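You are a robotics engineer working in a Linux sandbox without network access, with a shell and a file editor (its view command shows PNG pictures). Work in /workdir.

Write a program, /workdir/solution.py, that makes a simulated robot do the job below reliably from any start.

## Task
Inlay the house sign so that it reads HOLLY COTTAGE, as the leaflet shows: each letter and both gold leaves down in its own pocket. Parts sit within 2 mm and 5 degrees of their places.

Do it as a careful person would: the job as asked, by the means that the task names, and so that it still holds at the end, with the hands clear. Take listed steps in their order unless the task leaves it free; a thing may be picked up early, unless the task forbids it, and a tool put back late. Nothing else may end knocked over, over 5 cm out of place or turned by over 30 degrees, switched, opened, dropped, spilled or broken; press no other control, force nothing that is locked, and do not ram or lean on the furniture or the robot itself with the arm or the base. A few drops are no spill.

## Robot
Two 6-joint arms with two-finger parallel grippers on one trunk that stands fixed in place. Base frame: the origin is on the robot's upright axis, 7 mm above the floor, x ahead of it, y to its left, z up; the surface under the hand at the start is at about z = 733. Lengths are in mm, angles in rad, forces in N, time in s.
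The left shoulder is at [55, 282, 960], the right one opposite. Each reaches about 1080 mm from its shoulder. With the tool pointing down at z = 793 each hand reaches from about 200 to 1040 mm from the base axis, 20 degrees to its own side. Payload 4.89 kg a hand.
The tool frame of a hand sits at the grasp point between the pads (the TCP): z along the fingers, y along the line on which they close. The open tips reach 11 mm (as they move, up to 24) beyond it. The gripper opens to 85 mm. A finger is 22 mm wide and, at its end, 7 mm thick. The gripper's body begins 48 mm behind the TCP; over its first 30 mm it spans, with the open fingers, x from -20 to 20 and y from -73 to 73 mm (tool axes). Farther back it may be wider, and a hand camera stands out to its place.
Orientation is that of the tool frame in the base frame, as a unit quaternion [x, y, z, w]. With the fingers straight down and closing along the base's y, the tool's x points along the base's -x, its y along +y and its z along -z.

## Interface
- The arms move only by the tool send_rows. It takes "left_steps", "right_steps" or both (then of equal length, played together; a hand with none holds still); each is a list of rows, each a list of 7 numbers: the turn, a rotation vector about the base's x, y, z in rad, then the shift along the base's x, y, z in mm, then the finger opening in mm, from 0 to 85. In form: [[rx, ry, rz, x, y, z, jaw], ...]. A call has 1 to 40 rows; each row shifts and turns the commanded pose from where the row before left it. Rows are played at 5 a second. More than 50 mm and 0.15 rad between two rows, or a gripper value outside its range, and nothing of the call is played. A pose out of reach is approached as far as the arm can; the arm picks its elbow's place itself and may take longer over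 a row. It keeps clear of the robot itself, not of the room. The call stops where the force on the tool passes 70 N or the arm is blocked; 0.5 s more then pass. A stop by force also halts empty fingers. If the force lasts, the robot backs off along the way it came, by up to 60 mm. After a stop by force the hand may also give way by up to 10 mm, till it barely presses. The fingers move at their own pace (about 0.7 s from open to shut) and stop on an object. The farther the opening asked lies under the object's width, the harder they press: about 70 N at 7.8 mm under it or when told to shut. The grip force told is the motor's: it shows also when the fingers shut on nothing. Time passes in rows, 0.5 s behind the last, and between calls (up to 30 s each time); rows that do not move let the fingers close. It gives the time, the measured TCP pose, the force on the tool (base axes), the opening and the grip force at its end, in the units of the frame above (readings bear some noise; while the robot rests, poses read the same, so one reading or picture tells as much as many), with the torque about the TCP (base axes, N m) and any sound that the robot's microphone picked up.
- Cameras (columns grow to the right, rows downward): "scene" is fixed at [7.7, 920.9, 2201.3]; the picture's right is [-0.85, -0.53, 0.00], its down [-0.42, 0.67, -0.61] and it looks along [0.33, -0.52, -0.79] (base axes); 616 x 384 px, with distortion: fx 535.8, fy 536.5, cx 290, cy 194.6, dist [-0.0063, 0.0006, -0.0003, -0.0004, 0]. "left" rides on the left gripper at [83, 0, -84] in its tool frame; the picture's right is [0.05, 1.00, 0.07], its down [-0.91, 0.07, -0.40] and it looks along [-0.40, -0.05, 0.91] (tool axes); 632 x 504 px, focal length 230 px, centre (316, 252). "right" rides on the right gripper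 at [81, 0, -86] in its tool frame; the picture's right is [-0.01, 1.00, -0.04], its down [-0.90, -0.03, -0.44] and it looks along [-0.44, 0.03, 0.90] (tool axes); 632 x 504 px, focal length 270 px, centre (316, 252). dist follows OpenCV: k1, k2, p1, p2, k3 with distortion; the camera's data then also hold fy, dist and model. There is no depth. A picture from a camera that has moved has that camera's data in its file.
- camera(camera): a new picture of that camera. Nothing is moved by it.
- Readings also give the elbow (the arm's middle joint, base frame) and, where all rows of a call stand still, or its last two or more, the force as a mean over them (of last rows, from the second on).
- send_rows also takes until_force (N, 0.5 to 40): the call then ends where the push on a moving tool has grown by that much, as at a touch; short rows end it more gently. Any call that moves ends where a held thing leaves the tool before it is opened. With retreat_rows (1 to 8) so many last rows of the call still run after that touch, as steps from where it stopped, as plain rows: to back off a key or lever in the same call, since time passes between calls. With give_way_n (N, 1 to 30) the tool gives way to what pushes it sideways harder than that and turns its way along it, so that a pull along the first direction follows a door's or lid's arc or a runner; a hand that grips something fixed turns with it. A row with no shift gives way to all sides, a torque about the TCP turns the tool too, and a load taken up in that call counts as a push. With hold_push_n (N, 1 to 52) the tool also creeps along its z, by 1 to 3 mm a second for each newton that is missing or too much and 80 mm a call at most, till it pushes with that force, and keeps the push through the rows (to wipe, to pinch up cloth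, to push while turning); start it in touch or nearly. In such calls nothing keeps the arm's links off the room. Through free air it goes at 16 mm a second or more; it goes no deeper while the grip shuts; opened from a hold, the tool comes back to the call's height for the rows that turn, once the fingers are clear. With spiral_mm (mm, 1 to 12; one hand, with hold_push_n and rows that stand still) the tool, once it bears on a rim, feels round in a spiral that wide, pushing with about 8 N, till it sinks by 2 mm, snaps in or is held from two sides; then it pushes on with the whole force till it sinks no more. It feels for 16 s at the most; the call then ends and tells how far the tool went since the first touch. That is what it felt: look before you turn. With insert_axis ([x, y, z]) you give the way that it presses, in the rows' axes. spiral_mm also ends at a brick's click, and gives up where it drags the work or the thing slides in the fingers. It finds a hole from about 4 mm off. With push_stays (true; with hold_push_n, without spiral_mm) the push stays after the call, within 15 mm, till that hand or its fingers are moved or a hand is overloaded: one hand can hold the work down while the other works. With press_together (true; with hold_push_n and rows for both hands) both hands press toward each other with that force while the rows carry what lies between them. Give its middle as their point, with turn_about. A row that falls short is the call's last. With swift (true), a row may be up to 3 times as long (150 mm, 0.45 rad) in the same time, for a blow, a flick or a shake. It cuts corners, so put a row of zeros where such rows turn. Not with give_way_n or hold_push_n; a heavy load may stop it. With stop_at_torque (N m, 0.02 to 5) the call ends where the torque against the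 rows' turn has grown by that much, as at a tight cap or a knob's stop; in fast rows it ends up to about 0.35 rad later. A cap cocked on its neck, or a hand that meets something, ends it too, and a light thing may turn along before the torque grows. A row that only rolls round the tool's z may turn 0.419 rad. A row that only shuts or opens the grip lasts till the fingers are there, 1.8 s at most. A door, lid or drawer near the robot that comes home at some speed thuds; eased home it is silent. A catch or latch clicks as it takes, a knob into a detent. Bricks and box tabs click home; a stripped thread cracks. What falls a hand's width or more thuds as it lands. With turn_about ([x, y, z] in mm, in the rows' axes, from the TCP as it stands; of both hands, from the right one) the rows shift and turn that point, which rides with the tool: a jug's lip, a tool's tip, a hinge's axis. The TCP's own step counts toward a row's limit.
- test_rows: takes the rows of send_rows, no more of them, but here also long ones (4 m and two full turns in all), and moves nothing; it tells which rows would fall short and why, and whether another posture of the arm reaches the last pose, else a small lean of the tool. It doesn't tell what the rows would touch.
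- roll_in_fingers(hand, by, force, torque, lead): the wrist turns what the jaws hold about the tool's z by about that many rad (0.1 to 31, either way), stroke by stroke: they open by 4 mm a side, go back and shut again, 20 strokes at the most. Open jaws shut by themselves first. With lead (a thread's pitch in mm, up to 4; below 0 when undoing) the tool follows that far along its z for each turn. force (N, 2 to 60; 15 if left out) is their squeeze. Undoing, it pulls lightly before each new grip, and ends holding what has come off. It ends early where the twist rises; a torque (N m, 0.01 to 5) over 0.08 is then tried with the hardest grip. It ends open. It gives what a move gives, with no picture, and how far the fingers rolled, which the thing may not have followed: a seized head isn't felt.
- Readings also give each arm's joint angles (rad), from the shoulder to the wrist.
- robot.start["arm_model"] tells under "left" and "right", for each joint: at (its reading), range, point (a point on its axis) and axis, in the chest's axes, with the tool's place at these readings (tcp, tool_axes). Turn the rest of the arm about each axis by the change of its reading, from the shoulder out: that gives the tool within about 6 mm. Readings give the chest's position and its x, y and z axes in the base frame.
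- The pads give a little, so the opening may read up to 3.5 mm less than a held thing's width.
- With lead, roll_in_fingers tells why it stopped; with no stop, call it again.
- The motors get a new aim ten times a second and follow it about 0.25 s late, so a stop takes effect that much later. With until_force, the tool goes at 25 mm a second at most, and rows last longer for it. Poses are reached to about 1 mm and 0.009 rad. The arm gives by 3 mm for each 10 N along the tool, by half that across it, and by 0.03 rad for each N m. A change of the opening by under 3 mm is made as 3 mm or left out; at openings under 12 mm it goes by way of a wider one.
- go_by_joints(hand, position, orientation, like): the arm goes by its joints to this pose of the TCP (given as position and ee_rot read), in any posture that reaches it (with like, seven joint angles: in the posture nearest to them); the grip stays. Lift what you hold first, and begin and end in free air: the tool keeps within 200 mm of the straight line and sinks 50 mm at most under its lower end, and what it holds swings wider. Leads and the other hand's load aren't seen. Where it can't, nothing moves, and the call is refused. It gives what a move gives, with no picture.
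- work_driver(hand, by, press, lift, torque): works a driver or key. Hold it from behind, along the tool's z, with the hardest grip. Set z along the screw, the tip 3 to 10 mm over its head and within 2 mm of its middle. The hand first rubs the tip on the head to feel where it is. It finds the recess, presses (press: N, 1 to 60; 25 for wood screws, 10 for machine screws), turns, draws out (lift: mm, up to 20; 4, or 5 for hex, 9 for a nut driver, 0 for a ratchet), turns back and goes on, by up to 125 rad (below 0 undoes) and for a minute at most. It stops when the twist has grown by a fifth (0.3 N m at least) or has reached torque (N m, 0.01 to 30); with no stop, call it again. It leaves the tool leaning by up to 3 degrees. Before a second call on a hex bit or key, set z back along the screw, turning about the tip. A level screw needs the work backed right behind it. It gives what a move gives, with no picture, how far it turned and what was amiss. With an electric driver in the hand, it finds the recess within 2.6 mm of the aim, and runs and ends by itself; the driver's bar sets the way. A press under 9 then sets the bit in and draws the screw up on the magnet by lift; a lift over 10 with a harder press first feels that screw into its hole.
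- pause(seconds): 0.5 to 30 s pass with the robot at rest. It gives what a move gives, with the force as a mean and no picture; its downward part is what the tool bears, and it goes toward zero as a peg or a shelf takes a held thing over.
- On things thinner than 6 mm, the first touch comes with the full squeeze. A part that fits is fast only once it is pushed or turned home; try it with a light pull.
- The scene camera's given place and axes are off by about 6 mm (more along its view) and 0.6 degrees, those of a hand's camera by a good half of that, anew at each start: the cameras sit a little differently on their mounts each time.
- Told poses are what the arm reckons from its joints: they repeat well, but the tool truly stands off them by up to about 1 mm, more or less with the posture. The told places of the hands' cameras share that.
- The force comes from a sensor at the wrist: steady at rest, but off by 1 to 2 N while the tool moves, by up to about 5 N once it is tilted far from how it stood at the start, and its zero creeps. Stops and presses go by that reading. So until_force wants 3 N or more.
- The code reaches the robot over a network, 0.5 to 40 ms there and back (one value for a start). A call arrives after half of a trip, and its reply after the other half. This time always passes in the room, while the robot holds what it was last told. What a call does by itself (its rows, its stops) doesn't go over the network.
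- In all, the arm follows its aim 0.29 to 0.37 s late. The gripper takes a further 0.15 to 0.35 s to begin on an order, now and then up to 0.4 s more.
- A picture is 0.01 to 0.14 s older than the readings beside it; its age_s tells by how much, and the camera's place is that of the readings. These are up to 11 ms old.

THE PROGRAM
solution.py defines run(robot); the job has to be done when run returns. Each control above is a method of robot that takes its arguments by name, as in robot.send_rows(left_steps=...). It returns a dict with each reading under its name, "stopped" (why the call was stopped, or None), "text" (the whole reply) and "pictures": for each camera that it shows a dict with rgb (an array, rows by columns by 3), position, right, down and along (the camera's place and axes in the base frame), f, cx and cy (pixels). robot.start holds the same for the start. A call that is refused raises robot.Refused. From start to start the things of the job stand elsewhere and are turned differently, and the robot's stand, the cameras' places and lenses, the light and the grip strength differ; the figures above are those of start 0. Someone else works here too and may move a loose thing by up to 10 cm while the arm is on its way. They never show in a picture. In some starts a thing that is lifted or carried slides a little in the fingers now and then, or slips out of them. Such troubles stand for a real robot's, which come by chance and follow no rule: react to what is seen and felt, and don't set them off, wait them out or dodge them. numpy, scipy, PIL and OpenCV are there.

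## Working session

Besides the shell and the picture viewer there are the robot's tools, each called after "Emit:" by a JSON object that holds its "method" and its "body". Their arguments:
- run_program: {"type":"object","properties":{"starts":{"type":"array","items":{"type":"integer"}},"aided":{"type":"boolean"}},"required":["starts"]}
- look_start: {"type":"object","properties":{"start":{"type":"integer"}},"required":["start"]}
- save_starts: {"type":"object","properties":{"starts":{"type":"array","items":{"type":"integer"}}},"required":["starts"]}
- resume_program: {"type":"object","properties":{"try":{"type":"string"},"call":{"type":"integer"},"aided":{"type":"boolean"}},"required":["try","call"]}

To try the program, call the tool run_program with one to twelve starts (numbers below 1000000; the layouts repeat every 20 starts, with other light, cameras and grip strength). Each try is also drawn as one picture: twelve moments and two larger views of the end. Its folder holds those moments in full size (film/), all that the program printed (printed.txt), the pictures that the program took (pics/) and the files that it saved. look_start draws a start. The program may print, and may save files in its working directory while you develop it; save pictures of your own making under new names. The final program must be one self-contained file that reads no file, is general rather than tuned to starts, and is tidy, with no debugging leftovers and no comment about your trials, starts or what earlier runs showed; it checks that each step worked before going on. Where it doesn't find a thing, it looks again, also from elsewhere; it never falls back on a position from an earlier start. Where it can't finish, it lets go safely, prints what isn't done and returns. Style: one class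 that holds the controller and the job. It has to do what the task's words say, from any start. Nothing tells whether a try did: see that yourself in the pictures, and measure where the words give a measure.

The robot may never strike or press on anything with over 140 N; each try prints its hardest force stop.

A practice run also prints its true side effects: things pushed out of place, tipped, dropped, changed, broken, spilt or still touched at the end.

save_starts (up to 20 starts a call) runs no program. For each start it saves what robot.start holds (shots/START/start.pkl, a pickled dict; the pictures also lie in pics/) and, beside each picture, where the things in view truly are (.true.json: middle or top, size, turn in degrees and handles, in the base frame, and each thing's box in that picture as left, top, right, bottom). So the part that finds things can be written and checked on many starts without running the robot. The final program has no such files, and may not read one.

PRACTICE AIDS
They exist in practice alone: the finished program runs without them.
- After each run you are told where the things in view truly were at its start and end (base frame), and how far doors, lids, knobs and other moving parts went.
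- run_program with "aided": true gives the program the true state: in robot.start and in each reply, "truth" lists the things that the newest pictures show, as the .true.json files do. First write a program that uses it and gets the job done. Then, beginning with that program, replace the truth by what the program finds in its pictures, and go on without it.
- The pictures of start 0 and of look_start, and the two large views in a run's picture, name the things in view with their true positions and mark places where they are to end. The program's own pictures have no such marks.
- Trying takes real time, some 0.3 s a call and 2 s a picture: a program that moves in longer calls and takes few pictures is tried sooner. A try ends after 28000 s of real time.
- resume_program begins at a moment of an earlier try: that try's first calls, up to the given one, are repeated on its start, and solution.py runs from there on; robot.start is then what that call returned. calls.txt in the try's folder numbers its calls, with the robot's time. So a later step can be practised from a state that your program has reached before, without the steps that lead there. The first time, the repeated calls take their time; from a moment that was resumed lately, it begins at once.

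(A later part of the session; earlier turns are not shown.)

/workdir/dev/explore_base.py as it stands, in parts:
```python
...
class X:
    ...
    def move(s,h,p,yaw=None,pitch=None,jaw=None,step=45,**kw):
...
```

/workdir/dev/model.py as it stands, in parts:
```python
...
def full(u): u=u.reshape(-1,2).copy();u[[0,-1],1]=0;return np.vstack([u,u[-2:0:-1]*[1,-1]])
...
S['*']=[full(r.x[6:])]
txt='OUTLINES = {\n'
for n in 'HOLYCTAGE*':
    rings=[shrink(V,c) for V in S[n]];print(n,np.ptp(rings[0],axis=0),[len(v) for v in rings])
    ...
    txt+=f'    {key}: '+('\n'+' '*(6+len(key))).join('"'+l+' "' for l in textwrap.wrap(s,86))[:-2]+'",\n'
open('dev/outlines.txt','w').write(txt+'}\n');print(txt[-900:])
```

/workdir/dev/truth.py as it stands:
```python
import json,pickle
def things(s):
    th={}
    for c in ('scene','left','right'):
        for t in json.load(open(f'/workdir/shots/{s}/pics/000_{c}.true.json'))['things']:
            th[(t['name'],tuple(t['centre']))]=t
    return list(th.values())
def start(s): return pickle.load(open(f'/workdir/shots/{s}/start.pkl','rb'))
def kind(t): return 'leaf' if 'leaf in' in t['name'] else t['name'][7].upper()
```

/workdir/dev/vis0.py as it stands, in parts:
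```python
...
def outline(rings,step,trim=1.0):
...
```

```bash
cd /workdir && python3 - <<'E'
import textwrap,re
t=open('dev/outlines.txt').read()
LEAF='leaf';ns={'LEAF':LEAF};exec(t,ns);O=ns['OUTLINES']
O['G']=O['G'].replace('18.92,2.2 1.42,2.46 -0.3,2.22','18.92,2.25 -0.3,2.4')
txt='OUTLINES = {\n'
for n,s in O.items():
    key='LEAF' if n==LEAF else f'"{n}"'
    txt+=f'    {key}: '+('\n'+' '*(6+len(key))).join('"'+l+' "' for l in textwrap.wrap(s,86,break_on_hyphens=False))[:-2]+'",\n'
txt+='}\n'
open('dev/p0_head.py','w').write('''"""Inlays the house sign HOLLY COTTAGE in the leaflet's order: top row, bottom row, leaves.

The hand cameras are calibrated on the plaque.  Each part is found by its outline and gripped by
its upper half.  Over the plaque, the held part and its pocket are measured in one picture, and
the part is then felt into the pocket.  Lengths are in mm, angles in rad, poses are 4 x 4
matrices; the frame of a part or of the plaque lies in the middle of its top face.
"""
from types import SimpleNamespace

import cv2
import numpy as np
from numpy.lib.stride_tricks import sliding_window_view
from numpy.linalg import inv, norm
from scipy.ndimage import gaussian_filter1d, maximum_filter
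from scipy.optimize import least_squares
from scipy.spatial.transform import Rotation

# The design of the sign for a plaque 360 mm long; the actual size is measured.
LEAF = "leaf"
'''+txt+'''STEPS = [
    [("H", -79.76, 28.89, 0), ("O", -36.02, 28.88, 0), ("L", 4.91, 28.9, 0),
     ("L", 41.34, 28.9, 0), ("Y", 77.69, 28.91, 0)],
    [("C", -125.81, -46.19, 0), ("O", -82.02, -46.2, 0), ("T", -38.65, -46.14, 0),
     ("T", 2.9, -46.14, 0), ("A", 41.76, -46.14, 0), ("G", 86.94, -46.14, 0),
     ("E", 127.99, -46.15, 0)],
    [(LEAF, -132.22, 28.97, 140), (LEAF, 132.06, 29.0, 40)],
]
PART_THICKNESS = 16.07
PLAQUE_THICKNESS = 23.6
POCKET_DEPTH = 5.0
POCKET_PLAY = 0.38
GOLD_LINE_WIDTH = 2.9
PLAQUE_MARGIN = 8.2
''')
E
cat > dev/p1_vision.py <<'E'


# ---------------------------------------------------------------------------------- geometry

def pose(place=(0, 0, 0), turn=(0, 0, 0)):
    result = np.eye(4)
    result[:3, :3] = cv2.Rodrigues(np.array(turn, float))[0]
    result[:3, 3] = place
    return result


def flat(place, yaw):
    return pose(place, (0, 0, yaw))


def apply(frame, points):
    return np.asarray(points) @ frame[:3, :3].T + frame[:3, 3]


def raised(frame, height):
    return pose((0, 0, height)) @ frame


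def yaw_of(frame):
    return np.arctan2(frame[1, 0] - frame[0, 1], frame[0, 0] + frame[1, 1])


def tilt_of(frame):
    return np.arccos(min(1.0, abs(frame[2, 2])))


def wrap(angle):
    return (angle + np.pi) % (2 * np.pi) - np.pi


def offset(a, b):
    """Shift and turn that lead from pose a to pose b, in the axes of a."""
    step = inv(a) @ b
    return np.r_[step[:3, 3], Rotation.from_matrix(step[:3, :3]).as_rotvec()]


def distance(a, b):
    return norm(a[:2, 3] - b[:2, 3])


def in_space(xy, z=0.0):
    return np.concatenate([xy, np.full(xy.shape[:-1] + (1,), z)], -1)


def grid(low, high, step):
    return np.stack(np.meshgrid(np.arange(low[0], high[0] + step / 2, step),
                                np.arange(low[1], high[1] + step / 2, step)), -1)


def sides(ring):
    """Directions, lengths and outward normals of a polygon's sides."""
    along = np.roll(ring, -1, 0) - ring
    length = norm(along, axis=1)
    along = along / length[:, None]
    return along, length, np.c_[along[:, 1], -along[:, 0]]


def widened(ring, by):
    after = sides(ring)[2]
    before = np.roll(after, 1, 0)
    return ring + by * (after + before) / (1 + (after * before).sum(1))[:, None]


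def along_outline(rings, step, trim=1.0):
    """Evenly spaced points of an outline with their normals, leaving out sharp corners."""
    points, normals = [], []
    for ring in rings:
        along, length, outward = sides(ring)
        run = np.r_[0, np.cumsum(length)]
        at = np.linspace(0, run[-1], int(run[-1] / step), endpoint=False) + step / 2
        sharp = (along * np.roll(along, 1, 0)).sum(1) < 0.75
        at = at[(abs(at[:, None] - run[np.r_[sharp, sharp[0]]]) >= trim).all(1)]
        side = np.searchsorted(run, at) - 1
        points.append(ring[side] + along[side] * (at - run[side])[:, None])
        normals.append(outward[side])
    return in_space(np.concatenate(points)), in_space(np.concatenate(normals))


def filled(rings, shape):
    """Mask of polygons that are given in pixels."""
    rings = [np.round(np.clip(ring, -1e4, 1e4) * 16).astype(np.int32) for ring in rings]
    return cv2.fillPoly(np.zeros(shape, np.uint8), rings, 1, shift=4)


def part_shape(kind, scale, face_down=False):
    rings = [np.array([pair.split(",") for pair in ring.split()], float) * scale
             for ring in OUTLINES[kind].split("|")]
    if face_down:
        rings = [ring[::-1] * [-1, 1] for ring in rings]
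    points, normals = along_outline(rings, 1.0)
    face = cv2.erode(filled([(ring + 30) * 2 for ring in rings], (121, 121)), np.ones((11, 11)))
    return SimpleNamespace(kind=kind, face_down=face_down, rings=rings, points=points,
                           normals=normals, rim=along_outline(rings[:1], 0.25, 0)[0],
                           face=in_space(grid((-30, -30), (30, 30), 1.5)[face[::3, ::3] > 0]),
                           thickness=PART_THICKNESS * scale)


def plaque_shape(scale):
    x = np.linspace(171.9, -171.9, 61)
    line = np.vstack([[(-171.9, -87.17), (171.9, -87.17)], np.c_[x, 86.96 - 8.037e-4 * x * x]])
    pockets = []
    for step, row in enumerate(STEPS):
        for kind, x, y, degrees in row:
            place = flat((x * scale, y * scale, 0), np.radians(degrees))
            shape = part_shape(kind, scale)
            rings = [apply(place, in_space(widened(ring, POCKET_PLAY * scale)))[:, :2]
                     for ring in shape.rings]
            pockets.append(SimpleNamespace(kind=kind, step=step, pose=place, shape=shape,
                                           rings=rings))
    return SimpleNamespace(scale=scale, pockets=pockets, line=along_outline([line * scale], 3, 6),
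                           rim=widened(line, PLAQUE_MARGIN) * scale,
                           edges=along_outline([r for p in pockets for r in p.rings], 2, 1.5))


def tip_length(jaw):
    """How far the fingertips reach beyond the TCP at this opening."""
    return np.sqrt(57.15 ** 2 - (jaw / 2 - 5.5) ** 2) - 32.6


# ---------------------------------------------------------------------------------- pictures

def told_pose(picture):
    result = pose(picture["position"])
    axes = np.stack([picture["right"], picture["down"], picture["along"]], 1)
    result[:3, :3] = Rotation.from_matrix(axes).as_matrix()
    return result


def make_view(picture, correction=np.eye(4), tool=None, jaw=0.0):
    told = told_pose(picture)
    return SimpleNamespace(rgb=picture["rgb"].astype(np.float32), told=told, tool=tool, jaw=jaw,
                           pose=told @ correction, f=picture["f"],
                           centre=np.array([picture["cx"], picture["cy"]]) - 0.5)


def project(view, points):
    seen = (points - view.pose[:3, 3]) @ view.pose[:3, :3]
    return seen[..., :2] / np.maximum(seen[..., 2:], 1) * view.f + view.centre


def unproject(view, pixels, z):
    rays = in_space((pixels - view.centre) / view.f, 1.0) @ view.pose[:3, :3].T
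    return view.pose[:3, 3] + rays * ((z - view.pose[2, 3]) / np.minimum(rays[..., 2:], -1e-3))


def sample(image, pixels):
    return cv2.remap(image, pixels.astype(np.float32), None, cv2.INTER_LINEAR,
                     borderMode=cv2.BORDER_REPLICATE)


def in_sight(view, points):
    """Which points are inside the picture and not behind the camera's own gripper."""
    pixels = project(view, points)
    free = ((pixels > 4) & (pixels < np.array(view.rgb.shape[1::-1]) - 5)).all(-1)
    if view.tool is None:
        return free
    eye = apply(inv(view.tool), view.pose[:3, 3])
    rays = apply(inv(view.tool), points) - eye
    for x in (13, 0, -13):
        share = (x - eye[0]) / np.minimum(rays[..., 0], -1e-6)
        aside = abs(eye[1] + share * rays[..., 1]) - view.jaw / 2
        behind = tip_length(view.jaw) - eye[2] - share * rays[..., 2]
        finger = (behind > -2) & (aside > -2.5) & (aside < 10 + 0.5 * behind)
        free &= ~((share < 1) & (finger | (behind > 38)))
    return free


def silhouettes(view, parts, margin):
    """Mask of the pixels that these parts may cover."""
    mask = np.zeros(view.rgb.shape[:2], np.uint8)
    for part in parts:
        top = in_space(part.shape.rings[0])
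        corners = apply(part.pose, np.vstack([top, top - (0, 0, part.shape.thickness)]))
        hull = cv2.convexHull(project(view, corners).astype(np.float32))[:, 0]
        mask |= filled([hull], mask.shape)
    return cv2.dilate(mask, np.ones((2 * margin + 1,) * 2, np.uint8))


def cross_sections(view, frame, points, normals, steps):
    """Pixels and picture normals of outline points, and the colours across the outline."""
    pixels = project(view, apply(frame, points))
    along = project(view, apply(frame, points + 0.1 * np.cross((0, 0, 1), normals))) - pixels
    along /= norm(along, axis=1)[:, None] + 1e-12
    across = np.c_[-along[:, 1], along[:, 0]]
    line = pixels[:, None] + across[:, None] * steps[:, None]
    colours = sum(sample(view.rgb, line + along[:, None] * k) for k in (-0.8, 0, 0.8)) / 3
    return pixels, across, colours


def slope(sections):
    return 2 * gaussian_filter1d(sections, 1.2, axis=1, order=1, mode="nearest")


def nearest_peaks(response, steps, reach, ample):
    """Place and weight of the clear peak nearest to the middle of each cross section."""
    response = np.maximum(response, 0)
    peak = (response >= np.roll(response, 1, 1)) & (response > np.roll(response, -1, 1))
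    weight = (peak & (abs(steps) <= reach)) * response / (response + ample)
    best = (weight * np.exp(-0.5 * (steps / reach) ** 2)).argmax(1).clip(1, len(steps) - 2)
    rows = np.arange(len(best))
    a, b, c = (response[rows, best + k] for k in (-1, 0, 1))
    place = steps[best] + np.clip(0.25 * (a - c) / np.minimum(a - 2 * b + c, -1e-9), -1, 1)
    return place, weight[rows, best]


def align(frame, sightings, prior, spread, tolerance, swell=1e-3):
    """Moves a frame till its outline points lie on the edges found for them.

    A sighting is (view, points, edge pixels, edge normals, weights).  The frame is held to the
    prior pose within spread; the whole outline may look wider or thinner by about swell pixels.
    """
    spread = np.r_[spread, swell] * 2
    grown = 0.0
    for _ in range(3):
        slopes, misses = [], []
        for view, points, edges, across, _ in sightings:
            to_camera = inv(view.pose) @ frame
            seen = apply(to_camera, points)
            depth = np.maximum(seen[:, 2:], 1)
            ray = seen[:, :2] / depth
            pull = np.c_[across, -(across * ray).sum(1)] * view.f / depth @ to_camera[:3, :3]
            slopes.append(np.c_[pull, np.cross(points, pull), np.ones(len(points))])
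            misses.append(((ray * view.f + view.centre - edges) * across).sum(1) + grown)
        miss = np.concatenate(misses)
        weight = np.concatenate([s[4] for s in sightings]) / (1 + (miss / tolerance) ** 2)
        system = np.vstack([np.vstack(slopes) * weight[:, None], np.diag(1 / spread)])
        wanted = np.r_[miss * weight, np.r_[offset(prior, frame), grown] / spread]
        step = -np.linalg.solve(system.T @ system, system.T @ wanted)
        frame, grown = frame @ pose(step[:3], step[3:6]), grown + step[6]
    return frame, miss


# ---------------------------------------------------------------------------------- the plaque

def fit_plaque(view, plaque, guess, spread, reaches=(6, 4, 2.5, 1.5), covered=()):
    """Pose of the plaque from its gold line and open pockets, and the share of them found."""
    cover = silhouettes(view, covered, 4)

    def usable(points, normals):
        world = apply(frame, points)
        keep = in_sight(view, world) & (sample(cover, project(view, world)[None])[0] == 0)
        return points[keep], normals[keep]

    frame = guess
    for reach in reaches:
        steps = np.arange(-reach - 3, reach + 3.1, 0.5)
        (line, outward), (rims, normals) = usable(*plaque.line), usable(*plaque.edges)
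        if len(line) < 10:
            return guess, 0.0
        half = outward * GOLD_LINE_WIDTH * plaque.scale / 2
        pixels, across, middle = cross_sections(view, frame, line, outward, steps)
        rise, fall = (slope(cross_sections(view, frame, line + side, outward, steps)[2][..., 0])
                      for side in (-half, half))
        ridge = np.sqrt(rise.clip(0) * (-fall).clip(0)) / (middle[..., 0].mean(1)[:, None] + 10)
        place, weight = nearest_peaks(ridge, steps, reach, 0.1)
        sightings = [(view, line, pixels + across * place[:, None], across, weight)]
        if len(rims):
            pixels, across, colours = cross_sections(view, frame, rims, normals, steps)
            red, green = colours[..., 0], colours[..., 1]
            wood = np.percentile(green / (red + 1), 25)
            paint = (green - wood * red) / (green.mean(1)[:, None] + 10)
            place, weight = nearest_peaks(slope(paint), steps, reach, 0.05)
            sightings.append((view, rims, pixels + across * place[:, None], across, 0.6 * weight))
        frame, miss = align(frame, sightings, guess, spread, 0.45 * reach)
    found = (abs(miss) < 0.8) & (np.concatenate([s[4] for s in sightings]) > 0.2)
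    return frame, found.mean()


def find_plaque(view, z, scales):
    """Searches a whole picture for the plaque near height z: (quality, pose, scale)."""
    step, half = 4.0, 54
    ground = in_space(grid((100, -750), (1250, 750), step), z)

    def pattern(image):
        return cv2.GaussianBlur(image, (0, 0), 0.8) - cv2.GaussianBlur(image, (0, 0), 4)

    colours = sample(cv2.GaussianBlur(view.rgb, (0, 0), 0.8), project(view, ground))
    green = (colours[..., 1] - colours[..., 0]) / (colours[..., 1] + colours[..., 0] + 30)
    picture = (np.tanh(pattern(green) / 0.04) * in_sight(view, ground)).astype(np.float32)
    matches = []
    for scale in scales:
        plaque = plaque_shape(scale)
        rings = [plaque.rim] + [ring for pocket in plaque.pockets for ring in pocket.rings]
        for yaw in np.radians(np.arange(0, 360, 4)):
            turn = flat((0, 0, 0), yaw)[:2, :2]
            mask = filled([ring @ turn.T / step + half for ring in rings], (2 * half + 1,) * 2)
            template = pattern(mask.astype(np.float32))
            _, score, _, (x, y) = cv2.minMaxLoc(cv2.matchTemplate(picture, template, cv2.TM_CCORR))
            matches.append((score / norm(template), flat(ground[y + half, x + half], yaw), plaque))
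    fits = []
    for _, guess, plaque in sorted(matches, key=lambda match: -match[0])[:3]:
        frame, quality = fit_plaque(view, plaque, guess, (50, 50, 50, 0.01, 0.01, 1),
                                    (9, 6, 6, 4, 2.5, 1.5))
        fits.append((quality, frame, plaque.scale))
    return max(fits, key=lambda fit: fit[0])


# ---------------------------------------------------------------------------------- the parts

def fit_part(views, shape, guess, spread, reaches=(4, 3, 2, 1.5), held=False):
    """Fits the outline of a part's top face to one or more pictures."""
    frame = guess
    for reach in reaches:
        steps = np.arange(-reach - 3, reach + 3.1, 0.5)
        sightings = []
        for view in views:
            points = shape.points
            pixels, across, colours = cross_sections(view, frame, points, shape.normals, steps)
            foot = project(view, apply(frame, points - (0, 0, shape.thickness)))
            wall = ((foot - pixels) * across).sum(1)
            # A side wall that shows as a thin strip blurs the edge above it.
            keep = (wall < 0.3) | (wall > 3.5)
            if not held:
                keep &= in_sight(view, apply(frame, points))
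            bright = colours.mean(2).max(1)[:, None] + 10
            place, weight = nearest_peaks(norm(slope(colours), axis=2) / bright, steps, reach, 0.1)
            edges = pixels + across * place[:, None]
            sightings.append((view, points[keep], edges[keep], across[keep], weight[keep]))
        frame, miss = align(frame, sightings, guess, spread, 0.35 * reach, swell=0.15)
    weight = np.concatenate([s[4] for s in sightings])
    found = np.exp(-0.5 * (miss / 0.5) ** 2) * np.minimum(1, weight / 0.35)
    quality = found.sum() / max(len(found), 0.5 * len(views) * len(shape.points))
    face = sample(views[-1].rgb, project(views[-1], apply(frame, shape.face))[None])[0]
    return SimpleNamespace(kind=shape.kind, shape=shape, pose=frame, quality=quality,
                           colour=np.median(face, 0))


def part_templates(shapes):
    """Edge patterns of all shapes at all turns, as rows of one matrix."""
    size = 2 * TEMPLATE_HALF + 1
    rows, labels = [], []
    for shape in shapes:
        for yaw in np.radians(np.arange(0, 180 if shape.kind in ("H", "O") else 360, 7.5)):
            turn = flat((0, 0, 0), yaw)
            angle = 2 * (yaw + np.arctan2(shape.normals[:, 1], shape.normals[:, 0]))
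            layers = np.zeros((3, size, size), np.float32)
            for layer, points, values in zip(layers, (shape.points, shape.points, shape.face),
                                             (np.cos(angle), np.sin(angle), -0.5)):
                at = apply(turn, points)[:, :2] / TEMPLATE_STEP + TEMPLATE_HALF
                columns, lines = (np.clip(1 - abs(at[:, k, None] - np.arange(size)), 0, 1)
                                  for k in (0, 1))
                layer += (lines.T * values) @ columns / len(points)
            rows.append(layers.ravel())
            labels.append((shape, yaw))
    return np.array(rows), labels


def find_parts(view, templates, z, centre, radius):
    """All parts that a picture shows lying about height z, within radius of a centre."""
    patterns, labels = templates
    extent = radius + TEMPLATE_HALF * TEMPLATE_STEP
    ground = in_space(grid(centre[:2] - extent, centre[:2] + extent, TEMPLATE_STEP), z)
    pixels_per_step = TEMPLATE_STEP * view.f / (view.pose[2, 3] - z)
    smooth = cv2.GaussianBlur(view.rgb, (0, 0), max(0.5, 0.3 * pixels_per_step))
    top = np.log(sample(smooth, project(view, ground)) + 25)
    gx, gy = cv2.Scharr(top, -1, 1, 0) / 32, cv2.Scharr(top, -1, 0, 1) / 32
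    xx, yy, xy = (gx * gx).sum(2), (gy * gy).sum(2), (gx * gy).sum(2)
    visible = in_sight(view, ground)
    field = np.stack([xx - yy, 2 * xy, xx + yy]) * visible / (xx + yy + 0.05 ** 2)
    busy = visible & (cv2.blur(field[2], (25, 25)) > 0.12)
    busy &= norm(ground[..., :2] - centre[:2], axis=-1) < radius - TEMPLATE_STEP
    windows = sliding_window_view(field, (3,) + (2 * TEMPLATE_HALF + 1,) * 2)[0]

    def scores_at(cells):
        patches = windows[cells[:, 0] - TEMPLATE_HALF, cells[:, 1] - TEMPLATE_HALF]
        return patches.reshape(len(cells), -1) @ patterns.T

    best = np.zeros(busy.shape, np.float32)
    cells = np.argwhere(busy)
    for first in range(0, len(cells), 2000):
        chunk = cells[first:first + 2000]
        best[chunk[:, 0], chunk[:, 1]] = scores_at(chunk).max(1)
    peaks = np.argwhere((best == maximum_filter(best, 7)) & (best > 0.28))
    fits = []
    for peak in sorted(peaks, key=lambda cell: -best[tuple(cell)])[:70]:
        near = cells[abs(cells - peak).max(1) <= 3]
        scores = scores_at(near)
        tried = []
        for index in np.argsort(-scores.max(0))[:12]:
            shape, yaw = labels[index]
            if scores[:, index].max() < 0.8 * scores.max() or len(tried) == 4:
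                break
            if any(shape is other and abs(wrap(yaw - turn)) < 0.5 for other, turn in tried):
                continue
            tried.append((shape, yaw))
            guess = flat(ground[tuple(near[scores[:, index].argmax()])], yaw)
            fit = fit_part([view], shape, guess, LYING, (1.5 + pixels_per_step // 1, 2, 1.5, 1.5))
            fit.match = scores[:, index].max()
            fits.append(fit)
    parts = []
    for fit in sorted(fits, key=lambda fit: -fit.quality - 0.5 * fit.match):
        if fit.quality > 0.6 and all(distance(fit.pose, part.pose) > 22 for part in parts):
            parts.append(fit)
    return parts
E
cat >> dev/p0_head.py <<'E'

TEMPLATE_STEP, TEMPLATE_HALF = 1.5, 20
LYING = (20, 20, 4, 0.08, 0.08, 0.5)
E
cat > dev/mk.sh <<'E'
cd /workdir; cat dev/p0_head.py dev/p1_vision.py > dev/V.py
E
sh dev/mk.sh; cat > dev/t_plq.py <<'E'
import sys,time;sys.path.insert(0,'dev')
from V import *
from truth import *
for s in range(int(sys.argv[1]),int(sys.argv[2])):
    st=start(s);t=things(s)[0];o=f'{s:2d} '
    for c,p in st['pictures'].items():
        t0=time.time();tool=None
        if c!='scene': tool=pose(st[c+'_position'],Rotation.from_quat(st[c+'_ee_rot']).as_rotvec())
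        v=make_view(p,tool=tool,jaw=85);q,T,sc=find_plaque(v,762,(0.85,0.9,0.95,1,1.05))
        P=unproject(v,project(v,T[:3,3]),762)
        o+=f"| {c[0]} q {q:.2f} err {norm(P[:2]-t['centre'][:2]):4.0f} {np.degrees(wrap(yaw_of(T)-np.radians(t['yaw']))):6.1f} {time.time()-t0:.1f}s"
    print(o)
E
python3 dev/t_plq.py 0 20
```

```text
 0 | s q 0.06 err   33  -86.3 0.8s| r q 0.84 err    8   -0.3 0.7s| l q 0.78 err   14   -0.2 0.7s
 1 | s q 0.84 err   11    0.4 0.7s| r q 0.95 err    7   -0.2 0.8s| l q 0.87 err    5   -0.0 0.8s
 2 | s q 0.17 err   18    0.5 0.8s| r q 0.77 err    8    0.4 0.8s| l q 0.84 err    3    0.1 0.7s
 3 | s q 0.94 err   11   -0.3 0.7s| r q 0.86 err    5   -0.0 0.7s| l q 0.99 err    8   -0.3 0.7s
 4 | s q 0.72 err   19   -0.2 0.7s| r q 0.76 err   13   -0.2 0.7s| l q 0.89 err   10   -0.4 0.7s
 5 | s q 0.14 err   25  178.8 0.7s| r q 0.93 err   11    0.6 0.7s| l q 0.76 err   14    0.7 0.7s
 6 | s q 0.94 err   10   -0.4 0.8s| r q 0.91 err   12   -0.1 0.7s| l q 0.79 err    4    0.0 0.8s
 7 | s q 0.74 err   19    0.7 0.8s| r q 0.74 err    8    0.7 0.8s| l q 0.80 err    8    0.3 0.8s
 8 | s q 0.95 err    6    0.5 0.8s| r q 0.90 err    3    0.3 0.8s| l q 0.80 err    5    0.9 0.8s
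 9 | s q 0.94 err   10    0.1 0.8s| r q 0.82 err    5    0.5 0.8s| l q 0.83 err    5    0.1 0.8s
10 | s q 0.86 err    5   -0.2 0.8s| r q 0.89 err    5   -0.6 0.8s| l q 0.88 err    5   -0.4 0.8s
11 | s q 0.86 err   13   -0.2 0.8s| r q 0.75 err    4   -0.0 0.8s| l q 0.83 err    7    0.3 0.8s
12 | s q 0.74 err   14   -0.2 0.8s| r q 0.83 err    4    0.3 0.8s| l q 0.84 err    2   -0.2 0.8s
13 | s q 0.83 err   13    0.1 0.8s| r q 0.76 err   10   -0.4 0.8s| l q 0.78 err    7   -0.1 0.8s
14 | s q 0.08 err   89   89.2 0.8s| r q 0.77 err    7    0.0 0.8s| l q 0.80 err    4   -0.3 0.8s
15 | s q 0.78 err   19   -0.4 0.8s| r q 0.82 err    4   -0.4 0.8s| l q 0.77 err    4   -0.1 0.8s
16 | s q 0.72 err   13   -0.1 0.8s| r q 0.85 err    2   -0.0 0.8s| l q 0.79 err    5    0.3 0.8s
17 | s q 0.68 err   12   -0.1 0.8s| r q 0.80 err    8   -0.3 0.8s| l q 0.90 err    3   -0.1 0.8s
18 | s q 0.07 err   58   62.4 0.8s| r q 0.87 err    8    0.2 0.8s| l q 0.83 err    6    0.6 0.8s
19 | s q 0.85 err    0   -0.4 0.8s| r q 0.79 err   25   -0.4 0.8s| l q 0.85 err    8   -0.1 0.8s
```

```bash
cd /workdir && cat dev/explore_base.py > solution.py; cat >> solution.py <<'E'
def run(robot):
    x=X(robot)
    T=robot.start['truth']
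    pl=[t for t in T if 'plaque' in t['name']][0]
    c=np.array(pl['centre']); c[2]=pl['foot_top_z'][1]
    h='right'
    x.move(h,c+[0,-60,50],0,0,45)
    Z=[0,0,0,0,0,0,45]
    x.last=robot.send_rows(right_steps=[Z]*3)
    p0=np.array(x.last[h+'_position']);j0=np.array(x.last[h+'_joint angles']);tot=np.zeros(6)
    def rel(rows,**kw):
        nonlocal tot
        x.last=robot.send_rows(**{h+'_steps':rows},**kw);tot=tot+np.sum(rows,0)[:6]
        print('R',(tot*[1e3,1e3,1e3,1,1,1]).round(2)[2:].tolist(),np.round(np.array(x.last[h+'_position'])-p0,2).tolist(),np.round((np.array(x.last[h+'_joint angles'])-j0)*1000).astype(int)[[0,1,3,4,5,6]].tolist())
    for ax,d in ((4,.2),(3,.2),(2,.002)):
        for sg in (1,-1):
            for i in range(12):
                r=list(Z);r[ax]=sg*d;rel([r])
    for jaw in (45,85,60,28,0):
        x.move(h,c+[0,-10,32],1.57,0,jaw);x.last=robot.send_rows(right_steps=[Z[:6]+[jaw]]*4)
        x.last=robot.send_rows(right_steps=[[0,0,0,0,0,-1,jaw]]*30,until_force=4)
        print('T',jaw,x.last[h+'_width'],x.last[h+'_position'],x.last[h+'_ft_force'],x.last['stopped'])
        for i in range(4 if jaw==45 else 1):
            x.last=robot.send_rows(right_steps=[[0,0,0,0,0,-1,jaw]])
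            print('T   ',x.last[h+'_position'],x.last[h+'_ft_force'],x.last['stopped'])
        x.move(h,c+[0,-10,32],1.57,0,jaw)
E
```

```text
(no output)
```

Emit:
{"method": "run_program", "body": {"starts": [0], "aided": true}}

```text
start 0: the program ran to its end; ended at 110 s after 102 calls; force stops 0; side effects: the hand isn't clear of holly plaque; picture: runs/005_start0/film.png
truly, at the start (base frame, mm): house sign plaque middle [702.0, -16.0, 745.0], turned -179.0 degrees; letter h inlay middle [793.0, -253.0, 747.0], turned -170.0 degrees; letter o inlay middle [620.0, -231.0, 753.0], turned -72.0 degrees; letter l inlay middle [814.0, 330.0, 747.0], turned -12.0 degrees; letter l inlay middle [717.0, -350.0, 747.0], turned -118.0 degrees; letter y inlay middle [777.0, 278.0, 747.0], turned -26.0 degrees; letter c inlay middle [842.0, 214.0, 747.0], turned 18.0 degrees; letter o inlay middle [645.0, 200.0, 741.0], turned -89.0 degrees; letter t inlay middle [648.0, 396.0, 741.0], turned -127.0 degrees; letter t inlay middle [489.0, -264.0, 741.0], turned -47.0 degrees; letter a inlay middle [785.0, 215.0, 747.0], turned -34.0 degrees; letter g inlay middle [561.0, -178.0, 741.0], turned 59.0 degrees; letter e inlay middle [717.0, -297.0, 747.0], turned 72.0 degrees; holly leaf inlay middle [873.0, 321.0, 747.0], turned -138.0 degrees; holly leaf inlay middle [817.0, -328.0, 747.0], turned 48.0 degrees; first letter board middle [808.0, 281.0, 739.0], turned -117.0 degrees
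truly, at the end (base frame, mm): house sign plaque middle [702.0, -16.0, 745.0], turned -179.0 degrees; letter h inlay middle [793.0, -253.0, 747.0], turned -170.0 degrees; letter o inlay middle [620.0, -231.0, 753.0], turned -72.0 degrees; letter l inlay middle [814.0, 330.0, 747.0], turned -12.0 degrees; letter l inlay middle [717.0, -350.0, 747.0], turned -118.0 degrees; letter y inlay middle [777.0, 278.0, 747.0], turned -26.0 degrees; letter c inlay middle [842.0, 214.0, 747.0], turned 18.0 degrees; letter o inlay middle [645.0, 200.0, 741.0], turned -89.0 degrees; letter t inlay middle [648.0, 396.0, 741.0], turned -127.0 degrees; letter t inlay middle [489.0, -264.0, 741.0], turned -47.0 degrees; letter a inlay middle [785.0, 215.0, 747.0], turned -34.0 degrees; letter g inlay middle [561.0, -178.0, 741.0], turned 59.0 degrees; letter e inlay middle [717.0, -297.0, 747.0], turned 72.0 degrees; holly leaf inlay middle [873.0, 321.0, 747.0], turned -138.0 degrees; holly leaf inlay middle [817.0, -328.0, 747.0], turned 48.0 degrees; second letter board middle [722.0, -323.0, 739.0], turned -89.0 degrees
 tool got
T    [702.0, -25.2, 779.1] [0.1, 0.4, 3.5] None
T    [702.2, -25.2, 779.1] [-0.9, 0.3, 5.8] None
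T    [702.2, -25.2, 779.1] [-1.1, -0.1, 6.9] None
T    [702.3, -25.2, 779.1] [-1.7, -0.5, 9.8] None
move right [702. -26. 789.] 1.57 err [-0.2 -0.8 -3.9] [-0.     -0.      0.0036] None 77.0 [0.37, 0.834, 0.0, 1.326, 2.161, 1.571, -1.203]
move right [702. -26. 789.] 1.57 err [0.  0.5 0. ] [-0.     -0.      0.0036] None 78.5 [0.372, 0.831, 0.0, 1.321, 2.152, 1.571, -1.201]
T 85 85.3 [702.4, -25.4, 768.1] [-0.6, 0.7, 1.3] stopped in row 24 (right hand): the force on the tool changed by as much as was asked; the commanded pose now lies on the row's line, as far along as the tool got
T    [702.4, -25.4, 768.1] [-1.4, 0.0, 4.6] None
move right [702. -26. 789.] 1.57 err [-0.3 -0.2 -0.9] [ 0.      0.     -0.0063] None 86.9 [0.372, 0.831, 0.0, 1.325, 2.155, 1.571, -1.192]
move right [702. -26. 789.] 1.57 err [-0.4  0.   0.1] [-0.     -0.      0.0022] None 88.4 [0.372, 0.831, 0.0, 1.323, 2.154, 1.571, -1.201]
T 60 60.5 [701.9, -26.1, 776.2] [-0.5, 0.2, 1.3] stopped in row 16 (right hand): the force on the tool changed by as much as was asked; the commanded pose now lies on the row's line, as far along as the tool got
T    [701.9, -26.1, 776.2] [-0.6, 0.2, 3.0] None
move right [702. -26. 789.] 1.57 err [-0.4 -0.1 -1.1] [-0.     -0.      0.0022] None 95.4 [0.372, 0.831, 0.0, 1.325, 2.155, 1.571, -1.203]
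move right [702. -26. 789.] 1.57 err [0.5 0.5 0.1] [-0.     -0.      0.0022] None 96.9 [0.372, 0.833, 0.0, 1.319, 2.152, 1.571, -1.201]
T 28 28.6 [702.5, -25.5, 781.0] [-0.4, -0.1, 0.6] stopped in row 12 (right hand): the force on the tool changed by as much as was asked; the commanded pose now lies on the row's line, as far along as the tool got
T    [702.5, -25.5, 781.0] [-1.1, -0.2, 2.3] None
move right [702. -26. 789.] 1.57 err [-0.4 -0.2 -0.7] [ 0.      0.     -0.0063] None 102.9 [0.372, 0.831, 0.0, 1.325, 2.155, 1.571, -1.192]
move right [702. -26. 789.] 1.57 err [-0.4 -0.1 -0.8] [-0.     -0.      0.0022] None 104.4 [0.372, 0.831, 0.0, 1.323, 2.155, 1.571, -1.203]
T 0 0.0 [701.6, -26.1, 781.4] [-0.3, -0.3, 0.3] stopped in row 11 (right hand): the force on the tool changed by as much as was asked; the commanded pose now lies on the row's line, as far along as the tool got
T    [701.6, -26.2, 781.4] [-0.8, -0.2, 2.5] None
move right [702. -26. 789.] 1.57 err [ 0.3  0.2 -1. ] [-0.     -0.      0.0022] None 110.2 [0.372, 0.833, 0.0, 1.321, 2.155, 1.571, -1.201]
```

```bash
cd /workdir && grep -E '^(R|T)' runs/004_start0/printed.txt | tr -d ' '
```

```text
grep: runs/004_start0/printed.txt: No such file or directory
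```

```bash
cd /workdir && grep -E '^(R|T 45)' runs/005_start0/printed.txt | tr -d ' ' | sed 's/\.0\([],]\)/\1/g' | cut -c1-70
```

```text
R[0,0,0.2,0][0,0,0][0,0,0,0,0,0]
R[0,0,0.4,0][0,0,0][0,0,0,0,0,0]
R[0,0,0.6,0][0,0,0][0,0,0,0,0,0]
R[0,0,0.8,0][0,0,0][0,0,0,0,0,0]
R[0,0,1,0][-0.5,0.8,-0.1][2,0,0,0,0,2]
R[0,0,1.2,0][-0.4,0.7,0][2,0,0,0,0,2]
R[0,0,1.4,0][-0.5,0.8,0][2,0,0,0,0,2]
R[0,0,1.6,0][0.3,1.4,0][2,1,-3,-2,0,2]
R[0,0,1.8,0][0.3,1.4,0][2,1,-3,-2,0,2]
R[0,0,2,0][0.3,1.4,0][2,1,-3,-2,0,2]
R[0,0,2.2,0][-0.2,2.3,-0.3][4,1,-3,-2,0,4]
R[0,0,2.4,0][-0.2,2.2,-0.2][4,1,-3,-2,0,4]
R[0,0,2.2,0][-0.2,2.2,-0.2][4,1,-3,-2,0,4]
R[0,0,2,0][-0.2,2.2,-0.2][4,1,-3,-2,0,4]
R[0,0,1.8,0][0.4,1.3,0][2,1,-3,-2,0,2]
R[0,0,1.6,0][0.3,1.4,-0.1][2,1,-3,-2,0,2]
R[0,0,1.4,0][0.3,1.4,0][2,1,-3,-2,0,2]
R[0,0,1.2,0][0.4,1.4,0][2,1,-3,-2,0,2]
R[0,0,1,0][0.3,1.4,0][2,1,-3,-2,0,2]
R[0,0,0.8,0][0.1,0.3,0][0,0,0,0,0,0]
R[0,0,0.6,0][0,0.5,-0.2][0,1,0,0,0,0]
R[0,0,0.4,0][0,0.4,-0.1][0,1,0,0,0,0]
R[0,0,0.2,0][0,0.4,-0.2][0,1,0,0,0,0]
R[0,0,0,0][0,0.4,-0.2][0,1,0,0,0,0]
R[0,0.2,0,0][0.3,-0.1,-0.1][0,1,0,0,0,0]
R[0,0.4,0,0][0.5,-0.5,-0.3][-2,1,-2,0,0,0]
R[0,0.6,0,0][0.5,-0.5,-0.3][-2,1,-2,0,0,0]
R[0,0.8,0,0][0.5,-0.5,-0.3][-2,1,-2,0,0,0]
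R[0,1,0,0][0.5,-0.5,-0.3][-2,1,-2,0,0,0]
R[0,1.2,0,0][1.3,-0.2,-0.4][0,3,-3,-2,0,0]
R[0,1.4,0,0][1.4,-0.3,-0.2][-2,1,-3,-2,0,0]
R[0,1.6,0,0][1.4,-0.3,-0.3][-2,1,-3,-2,0,0]
R[0,1.8,0,0][1.4,-0.3,-0.3][-2,1,-3,-2,0,0]
R[0,2,0,0][2.2,0.2,-0.1][0,5,-7,-4,0,0]
R[0,2.2,0,0][2.2,0.2,-0.2][0,5,-7,-4,0,0]
R[0,2.4,0,0][2.6,-0.2,-0.1][-2,5,-7,-4,0,-1]
R[0,2.2,0,0][2.5,-0.1,0][-2,5,-7,-4,0,-1]
R[0,2,0,0][2.5,-0.1,-0.1][-2,5,-7,-4,0,-1]
R[0,1.8,0,0][2.5,-0.1,-0.1][-2,5,-7,-4,0,-1]
R[0,1.6,0,0][2.6,-0.1,-0.1][-2,5,-7,-4,0,-1]
R[0,1.4,0,0][1,-0.1,-0.2][0,1,-3,-2,0,0]
R[0,1.2,0,0][1,-0.1,-0.2][0,1,-3,-2,0,0]
R[0,1,0,0][1.1,-0.1,-0.2][0,1,-3,-2,0,0]
R[0,0.8,0,0][1,-0.1,-0.2][0,1,-3,-2,0,0]
R[0,0.6,0,0][1,-0.1,-0.2][0,1,-3,-2,0,0]
R[0,0.4,0,0][0.4,-0.7,-0.3][-2,0,0,0,0,0]
R[0,0.2,0,0][0.3,-0.6,-0.3][-2,0,0,0,0,0]
R[0,0,0,0][0.3,-0.7,-0.3][-2,0,0,0,0,0]
R[2,0,0,0][0.3,-0.7,-0.3][-2,0,0,0,0,0]
R[4,0,0,0][0.3,-0.7,-0.3][-2,0,0,0,0,0]
R[6,0,0,0][0.3,-0.7,-0.3][-2,0,0,0,0,0]
R[8,0,0,0][0.3,-0.7,-0.3][-2,0,0,0,0,-8]
R[10,0,0,0][0.3,-0.7,-0.3][-2,0,0,0,0,-8]
R[12,0,0,0][0.3,-0.7,-0.3][-2,0,0,0,0,-8]
R[14,0,0,0][0.3,-0.7,-0.3][-2,0,0,0,0,-8]
R[16,0,0,0][0.3,-0.7,-0.3][-2,0,0,0,0,-8]
R[18,0,0,0][0.3,-0.7,-0.3][-2,0,0,0,0,-17]
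R[20,0,0,0][0.3,-0.7,-0.3][-2,0,0,0,0,-17]
R[22,0,0,0][0.3,-0.7,-0.3][-2,0,0,0,0,-17]
R[24,0,0,0][0.3,-0.7,-0.3][-2,0,0,0,0,-17]
R[22,0,0,0][0.3,-0.7,-0.3][-2,0,0,0,0,-17]
R[20,0,0,0][0.3,-0.7,-0.3][-2,0,0,0,0,-17]
R[18,0,0,0][0.3,-0.7,-0.3][-2,0,0,0,0,-17]
R[16,0,0,0][0.3,-0.7,-0.3][-2,0,0,0,0,-17]
R[14,0,0,0][0.3,-0.7,-0.3][-2,0,0,0,0,-8]
R[12,0,0,0][0.3,-0.7,-0.3][-2,0,0,0,0,-8]
R[10,0,0,0][0.3,-0.7,-0.3][-2,0,0,0,0,-8]
R[8,0,0,0][0.3,-0.7,-0.3][-2,0,0,0,0,-8]
R[6,0,0,0][0.3,-0.7,-0.3][-2,0,0,0,0,-8]
R[4,0,0,0][0.3,-0.7,-0.3][-2,0,0,0,0,0]
R[2,0,0,0][0.3,-0.7,-0.3][-2,0,0,0,0,0]
R[0,0,0,0][0.3,-0.7,-0.3][-2,0,0,0,0,0]
T4545.2[702,-25.2,779.1][0,0.8,1.4]stoppedinrow14(righthand):theforceo
```

```bash
cd /workdir && sed -i 's/\*\* 2) - 32.6/** 2) - 32.4/' dev/p1_vision.py && cat >> dev/p0_head.py <<'E'
DOWN = np.diag([-1.0, 1.0, -1.0, 1.0])
OPEN = 85.0
E
cat > dev/p2_ctrl.py <<'E'


class SignInlayer:
    """Drives both arms and does the job."""

    def __init__(self, robot):
        self.robot = robot
        self.state = robot.start
        self.hands = [self.describe_hand("left", 1), self.describe_hand("right", -1)]
        self.plaque = None
        self.plaque_pose = None

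    def describe_hand(self, name, side):
        chest = np.array(self.state["chest position"])
        hand = SimpleNamespace(name=name, side=side, jaw=OPEN, correction=np.eye(4), parked=False,
                               base=chest + self.state["arm_model"][name]["point"][0])
        hand.aim = self.tool(hand)
        hand.mount = inv(hand.aim) @ told_pose(self.state["pictures"][name])
        return hand

    # ------------------------------------------------------------------------------ the arms

    def tool(self, hand):
        turn = Rotation.from_quat(self.state[hand.name + "_ee_rot"]).as_rotvec()
        return pose(self.state[hand.name + "_position"], turn)

    def width(self, hand):
        return self.state[hand.name + "_width"]

    def force(self, hand):
        return np.array(self.state[hand.name + "_ft_force"])

    @staticmethod
    def reach_left(hand, place):
        """By how much the arm could reach farther out than this place, tool pointing down."""
        rise = place[2] + 242 - hand.base[2]
        most = np.hypot(np.sqrt(max(0, 812 ** 2 - rise ** 2)) + 100, 133)
        return most - norm(place[:2] - hand.base[:2])

    @staticmethod
    def heading(hand, place):
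        """Direction of the arm's plane; with the tool at this yaw the wrist is in mid-range."""
        x, y = place[:2] - hand.base[:2]
        return np.arctan2(y, x) + hand.side * np.arcsin(min(1, 133.5 / np.hypot(x, y)))

    def wrist(self, hand, tool):
        return wrap(yaw_of(tool @ DOWN) - self.heading(hand, tool[:3, 3]))

    def send(self, hand, rows, **options):
        rows = [[float(value) for value in row] for row in rows]
        self.state = self.robot.send_rows(**{hand.name + "_steps": rows}, **options)
        hand.jaw, hand.parked = rows[-1][6], False
        for row in rows:
            hand.aim = pose(hand.aim[:3, 3] + row[3:6], row[:3]) @ pose(-hand.aim[:3, 3]) @ hand.aim
        lag = offset(hand.aim, self.tool(hand))
        arrived = not self.state["stopped"] and norm(lag[:3]) < 4 and norm(lag[3:]) < 0.03
        if not arrived:
            hand.aim = self.tool(hand)
        return arrived

    def rows_between(self, hand, start, end, jaw, pace):
        """Rows of a straight move that turns the wrist the way its range allows."""
        yaws = [self.heading(hand, tool[:3, 3]) + self.wrist(hand, tool) for tool in (start, end)]
        leans = [offset(flat(tool[:3, 3], yaw) @ DOWN, tool)[3:]
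                 for tool, yaw in zip((start, end), yaws)]
        shift = end[:3, 3] - start[:3, 3]
        turn = abs(yaws[1] - yaws[0]) + norm(leans[1] - leans[0])
        count = int(np.ceil(max(norm(shift) / pace, turn / 0.14, 1)))
        turns = [Rotation.from_matrix((flat((0, 0, 0), yaw) @ DOWN @ pose(turn=lean))[:3, :3])
                 for yaw, lean in zip(np.linspace(*yaws, count + 1), np.linspace(*leans, count + 1))]
        return [[*(after * before.inv()).as_rotvec(), *(shift / count), jaw]
                for before, after in zip(turns, turns[1:])]

    def move(self, hand, *targets, jaw=None, pace=45, rest=0, **options):
        """Moves the tool through these poses; tells whether it arrived."""
        jaw = hand.jaw if jaw is None else jaw
        rows = []
        for start, end in zip((hand.aim,) + targets, targets):
            rows += self.rows_between(hand, start, end, jaw, pace)
        rows += [[0] * 6 + [jaw]] * rest
        return all(self.send(hand, rows[first:first + 40], **options)
                   for first in range(0, len(rows), 40))

    def set_jaw(self, hand, jaw):
        self.send(hand, [[0] * 6 + [jaw]] * 3)

    def park(self, hand):
        if not hand.parked:
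            place = np.array([hand.base[0] + 300, hand.base[1] + 130 * hand.side, hand.base[2] + 40])
            lift = np.clip(place[2] - 80 - hand.aim[2, 3], 0, 90)
            self.move(hand, raised(hand.aim, lift), flat(place, 0) @ DOWN, jaw=OPEN)
            hand.parked = True

    def use(self, hand):
        for other in self.hands:
            if other is not hand:
                self.park(other)

    # ------------------------------------------------------------------------------ the cameras

    def look(self, hand):
        picture = self.robot.camera(camera=hand.name)["pictures"][hand.name]
        tool = told_pose(picture) @ inv(hand.mount)
        return make_view(picture, hand.correction, tool, self.width(hand))

    def viewpoint(self, hand, target, height, yaw):
        """Tool pose within reach that puts the camera about this high over a target."""
        ahead = hand.mount[0, 3] - 0.14 * height
        place = target + (ahead * np.cos(yaw), ahead * np.sin(yaw), height + hand.mount[2, 3])
        inward = (hand.base[:2] - place[:2]) / norm(hand.base[:2] - place[:2])
        place[:2] += inward * max(0, 25 - self.reach_left(hand, place))
        return flat(place, yaw) @ DOWN

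    def locate_plaque(self):
        views = [make_view(self.state["pictures"][hand.name], tool=hand.aim, jaw=OPEN)
                 for hand in self.hands]
        z = 762
        view, (quality, frame, scale) = max(
            ((view, find_plaque(view, z, np.arange(0.85, 1.06, 0.05))) for view in views),
            key=lambda found: found[1][0])
        middle = unproject(view, project(view, frame[:3, 3]), z)
        self.plaque = plaque_shape(scale * (view.pose[2, 3] - z) / (view.pose[2, 3] - frame[2, 3]))
        self.plaque_pose = flat(middle, yaw_of(frame))

    def calibrate(self, hand):
        """Finds how the hand's camera sits, and the plaque's size, from several views and a touch."""
        self.use(hand)
        middle = self.plaque_pose[:3, 3]
        sightings = []
        for turn, height in ((0, 310), (1.8, 190), (0, 170), (-1.8, 190), (-0.9, 270)):
            self.move(hand, self.viewpoint(hand, middle, height, self.heading(hand, middle) + turn), rest=2)
            view = self.look(hand)
            frame, quality = fit_plaque(view, self.plaque, self.plaque_pose, (30, 30, 30, .02, .02, .1), (14, 9, 6, 4, 2.5, 1.5))
            if quality < 0.6:
                quality, frame, _ = find_plaque(view, middle[2], [self.plaque.scale])
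            frame, quality = fit_plaque(view, self.plaque, frame, (30, 30, 30, .05, .05, .1), (2.5, 1.5, 1.5))
            print('calib view',round(quality,2))
            sightings.append((view.told, inv(view.pose) @ frame))
            self.plaque_pose = flat(frame[:3, 3], yaw_of(frame))

        def solve(touched):
            def misses(x):
                plaque = flat(x[6:9], x[9])
                rows = [x[:6] / (3, 3, 6, 0.007, 0.007, 0.007), [(x[8] - z) / 0.05 for z in touched]]
                for told, seen in sightings:
                    resized = pose(seen[:3, 3] * (x[10] - 1)) @ seen
                    rows.append(offset(plaque, told @ pose(x[:3], x[3:6]) @ resized)
                                / (0.2, 0.2, 0.2, 0.001, 0.001, 0.001))
                return np.concatenate(rows)
            guess = np.r_[np.zeros(6), self.plaque_pose[:3, 3], yaw_of(self.plaque_pose), 1]
            return least_squares(misses, guess, x_scale="jac")

        x = solve([]).x
        spots = [flat(x[6:9], x[9]) @ pose((along, -8.6 * self.plaque.scale, tip_length(0))) @ DOWN for along in (0, -60, 60, -120, 120)]
        spot = max(spots, key=lambda tool: min(40, self.reach_left(hand, tool[:3, 3])))
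        if abs(self.wrist(hand, spot)) > np.pi / 2:
            spot = spot @ flat((0, 0, 0), np.pi)
        self.move(hand, raised(spot, 60), raised(spot, 22), jaw=0, rest=2)
        self.move(hand, raised(spot, -22), pace=2, until_force=4)
        touched = self.tool(hand)[2, 3] - tip_length(0)
        print('touch', touched, x[8], self.force(hand))
        self.move(hand, raised(hand.aim, 60))
        fit = solve([touched]); x = fit.x
        hand.correction = pose(x[:3], x[3:6])
        self.plaque_pose = flat(x[6:9], x[9])
        self.plaque = plaque_shape(self.plaque.scale * x[10])
        print('calib', hand.name, x.round(4), self.plaque.scale, 'res', fit.fun[7:].reshape(-1, 6).std(0).round(2))
E
cat > dev/exp1.py <<'E'

import pickle
np.set_printoptions(suppress=True,linewidth=200)
def run(robot):
    J=SignInlayer(robot);log=[]
    try: go(J,robot,log)
    finally: pickle.dump(log,open('log.pkl','wb'))
def go(J,robot,log):
    J.locate_plaque()
    for h in J.hands: J.calibrate(h)
    T=[t for t in robot.start['truth'] if 'inlay' in t['name']]
    kind=lambda t:'leaf' if 'leaf in' in t['name'] else t['name'][7].upper()
    seated=[];s=J.plaque.scale
    fmt=lambda o:str(np.r_[o[:3],np.degrees(o[3:])].round(2))
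    for pk in J.plaque.pockets:
        t=[t for t in T if kind(t)==pk.kind][0];T.remove(t);sh=pk.shape
        P=flat([*t['centre'][:2],t['foot_top_z'][1]],np.radians(t['yaw']))
        goal=J.plaque_pose@pk.pose
        h=max(J.hands,key=lambda h:min(J.reach_left(h,P[:3,3]),J.reach_left(h,goal[:3,3])))
        J.use(h)
        w=np.ptp(sh.rings[0][:,1]);u=-6*s if pk.kind=='L' else 0;a=np.radians(11) if pk.kind==LEAF else 0
        G=[flat((u,0,tip_length(w)-(sh.thickness-8)),a+b)@DOWN for b in (0,np.pi)]
        g=min(G,key=lambda g:max(abs(J.wrist(h,P@g)),abs(J.wrist(h,goal@g))))
        at=lambda T,z:raised(T,z-T[2,3]);safe=J.plaque_pose[2,3]+60
        J.move(h,at(h.aim,max(safe,h.aim[2,3])),at(P@g,safe+15),raised(P@g,30),jaw=70,rest=2)
        v=J.look(h);f=fit_part([v],sh,P,LYING,(6,4,3,2,1.5));print('==',pk.kind,h.name,'seen',fmt(offset(P,f.pose)),round(f.quality,2))
        P=flat(f.pose[:3,3],yaw_of(f.pose))
        J.move(h,raised(P@g,14),jaw=w+7,rest=2)
        ok=J.move(h,P@g,pace=5,until_force=6)
        J.set_jaw(h,w-6)
        grip0=inv(J.tool(h))@P
        print(' grip',ok,round(w,1),J.width(h),J.state[h.name+'_grasp_force'])
        grip=inv(g)
        J.move(h,at(h.aim,safe),at(goal@g,safe),rest=2)
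        for lift in (4,None):
            v=J.look(h);f=fit_part([v],sh,v.tool@grip,(3,1,1,.02,.02,.2),held=True);new=inv(v.tool)@f.pose
            F,q=fit_plaque(v,J.plaque,J.plaque_pose,(3,3,.5,.001,.001,.02),covered=seated+[f])
            print(' held',fmt(offset(grip,new)),round(f.quality,2),'dz0',offset(grip0,new)[2].round(2),'plaque',fmt(offset(J.plaque_pose,F)),round(q,2));grip=new
            v.rgb=v.rgb.astype(np.uint8);log.append((pk.kind,v,f.pose,F,grip0,s))
            goal=raised(F@pk.pose,sh.thickness)
            level=inv(v.tool)@flat(f.pose[:3,3],yaw_of(f.pose))
            if lift: J.move(h,raised(goal,lift)@inv(level),pace=15,rest=2)
        err=lambda:offset(goal,J.tool(h)@level)
        e=err();print(' err',fmt(e))
        J.move(h,raised(goal,1.5)@inv(J.tool(h)@level)@h.aim,rest=1);print(' err',fmt(err()))
        J.move(h,raised(h.aim,-10),pace=1.5,until_force=5);e=err();print(' down',fmt(e),J.force(h),J.state[h.name+'_torque'])
        if e[2]>-2:
            t0=J.state['time_s'];J.send(h,[[0]*6+[h.jaw]]*10,hold_push_n=10,spiral_mm=2);h.aim=J.tool(h)
            print(' spiral',fmt(err()),J.force(h),round(J.state['time_s']-t0,1),J.state['stopped'],[l for l in J.state['text'].split('\n') if not l.startswith(('left_','right_','chest','time'))and 'allow' not in l])
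        else:
            J.move(h,raised(h.aim,-6),pace=1.5,until_force=10);print(' push',fmt(err()),J.force(h))
        v=J.look(h);f=fit_part([v],sh,v.tool@grip,(3,1,2,.05,.05,.2),held=True);print(' slid',fmt(offset(grip,inv(v.tool)@f.pose)))
        J.set_jaw(h,w+7);J.move(h,raised(h.aim,18));J.move(h,raised(h.aim,18),jaw=70,rest=2)
        v=J.look(h);f=fit_part([v],sh,f.pose,LYING);seated.append(f)
        F,q=fit_plaque(v,J.plaque,J.plaque_pose,(3,3,.5,.001,.001,.02),covered=seated)
        print(' final',fmt(offset(raised(F@pk.pose,sh.thickness),f.pose)),round(f.quality,2))
    for h in J.hands: J.park(h)
E
cat dev/p0_head.py dev/p1_vision.py dev/p2_ctrl.py dev/exp1.py > solution.py
```

```text
(no output)
```

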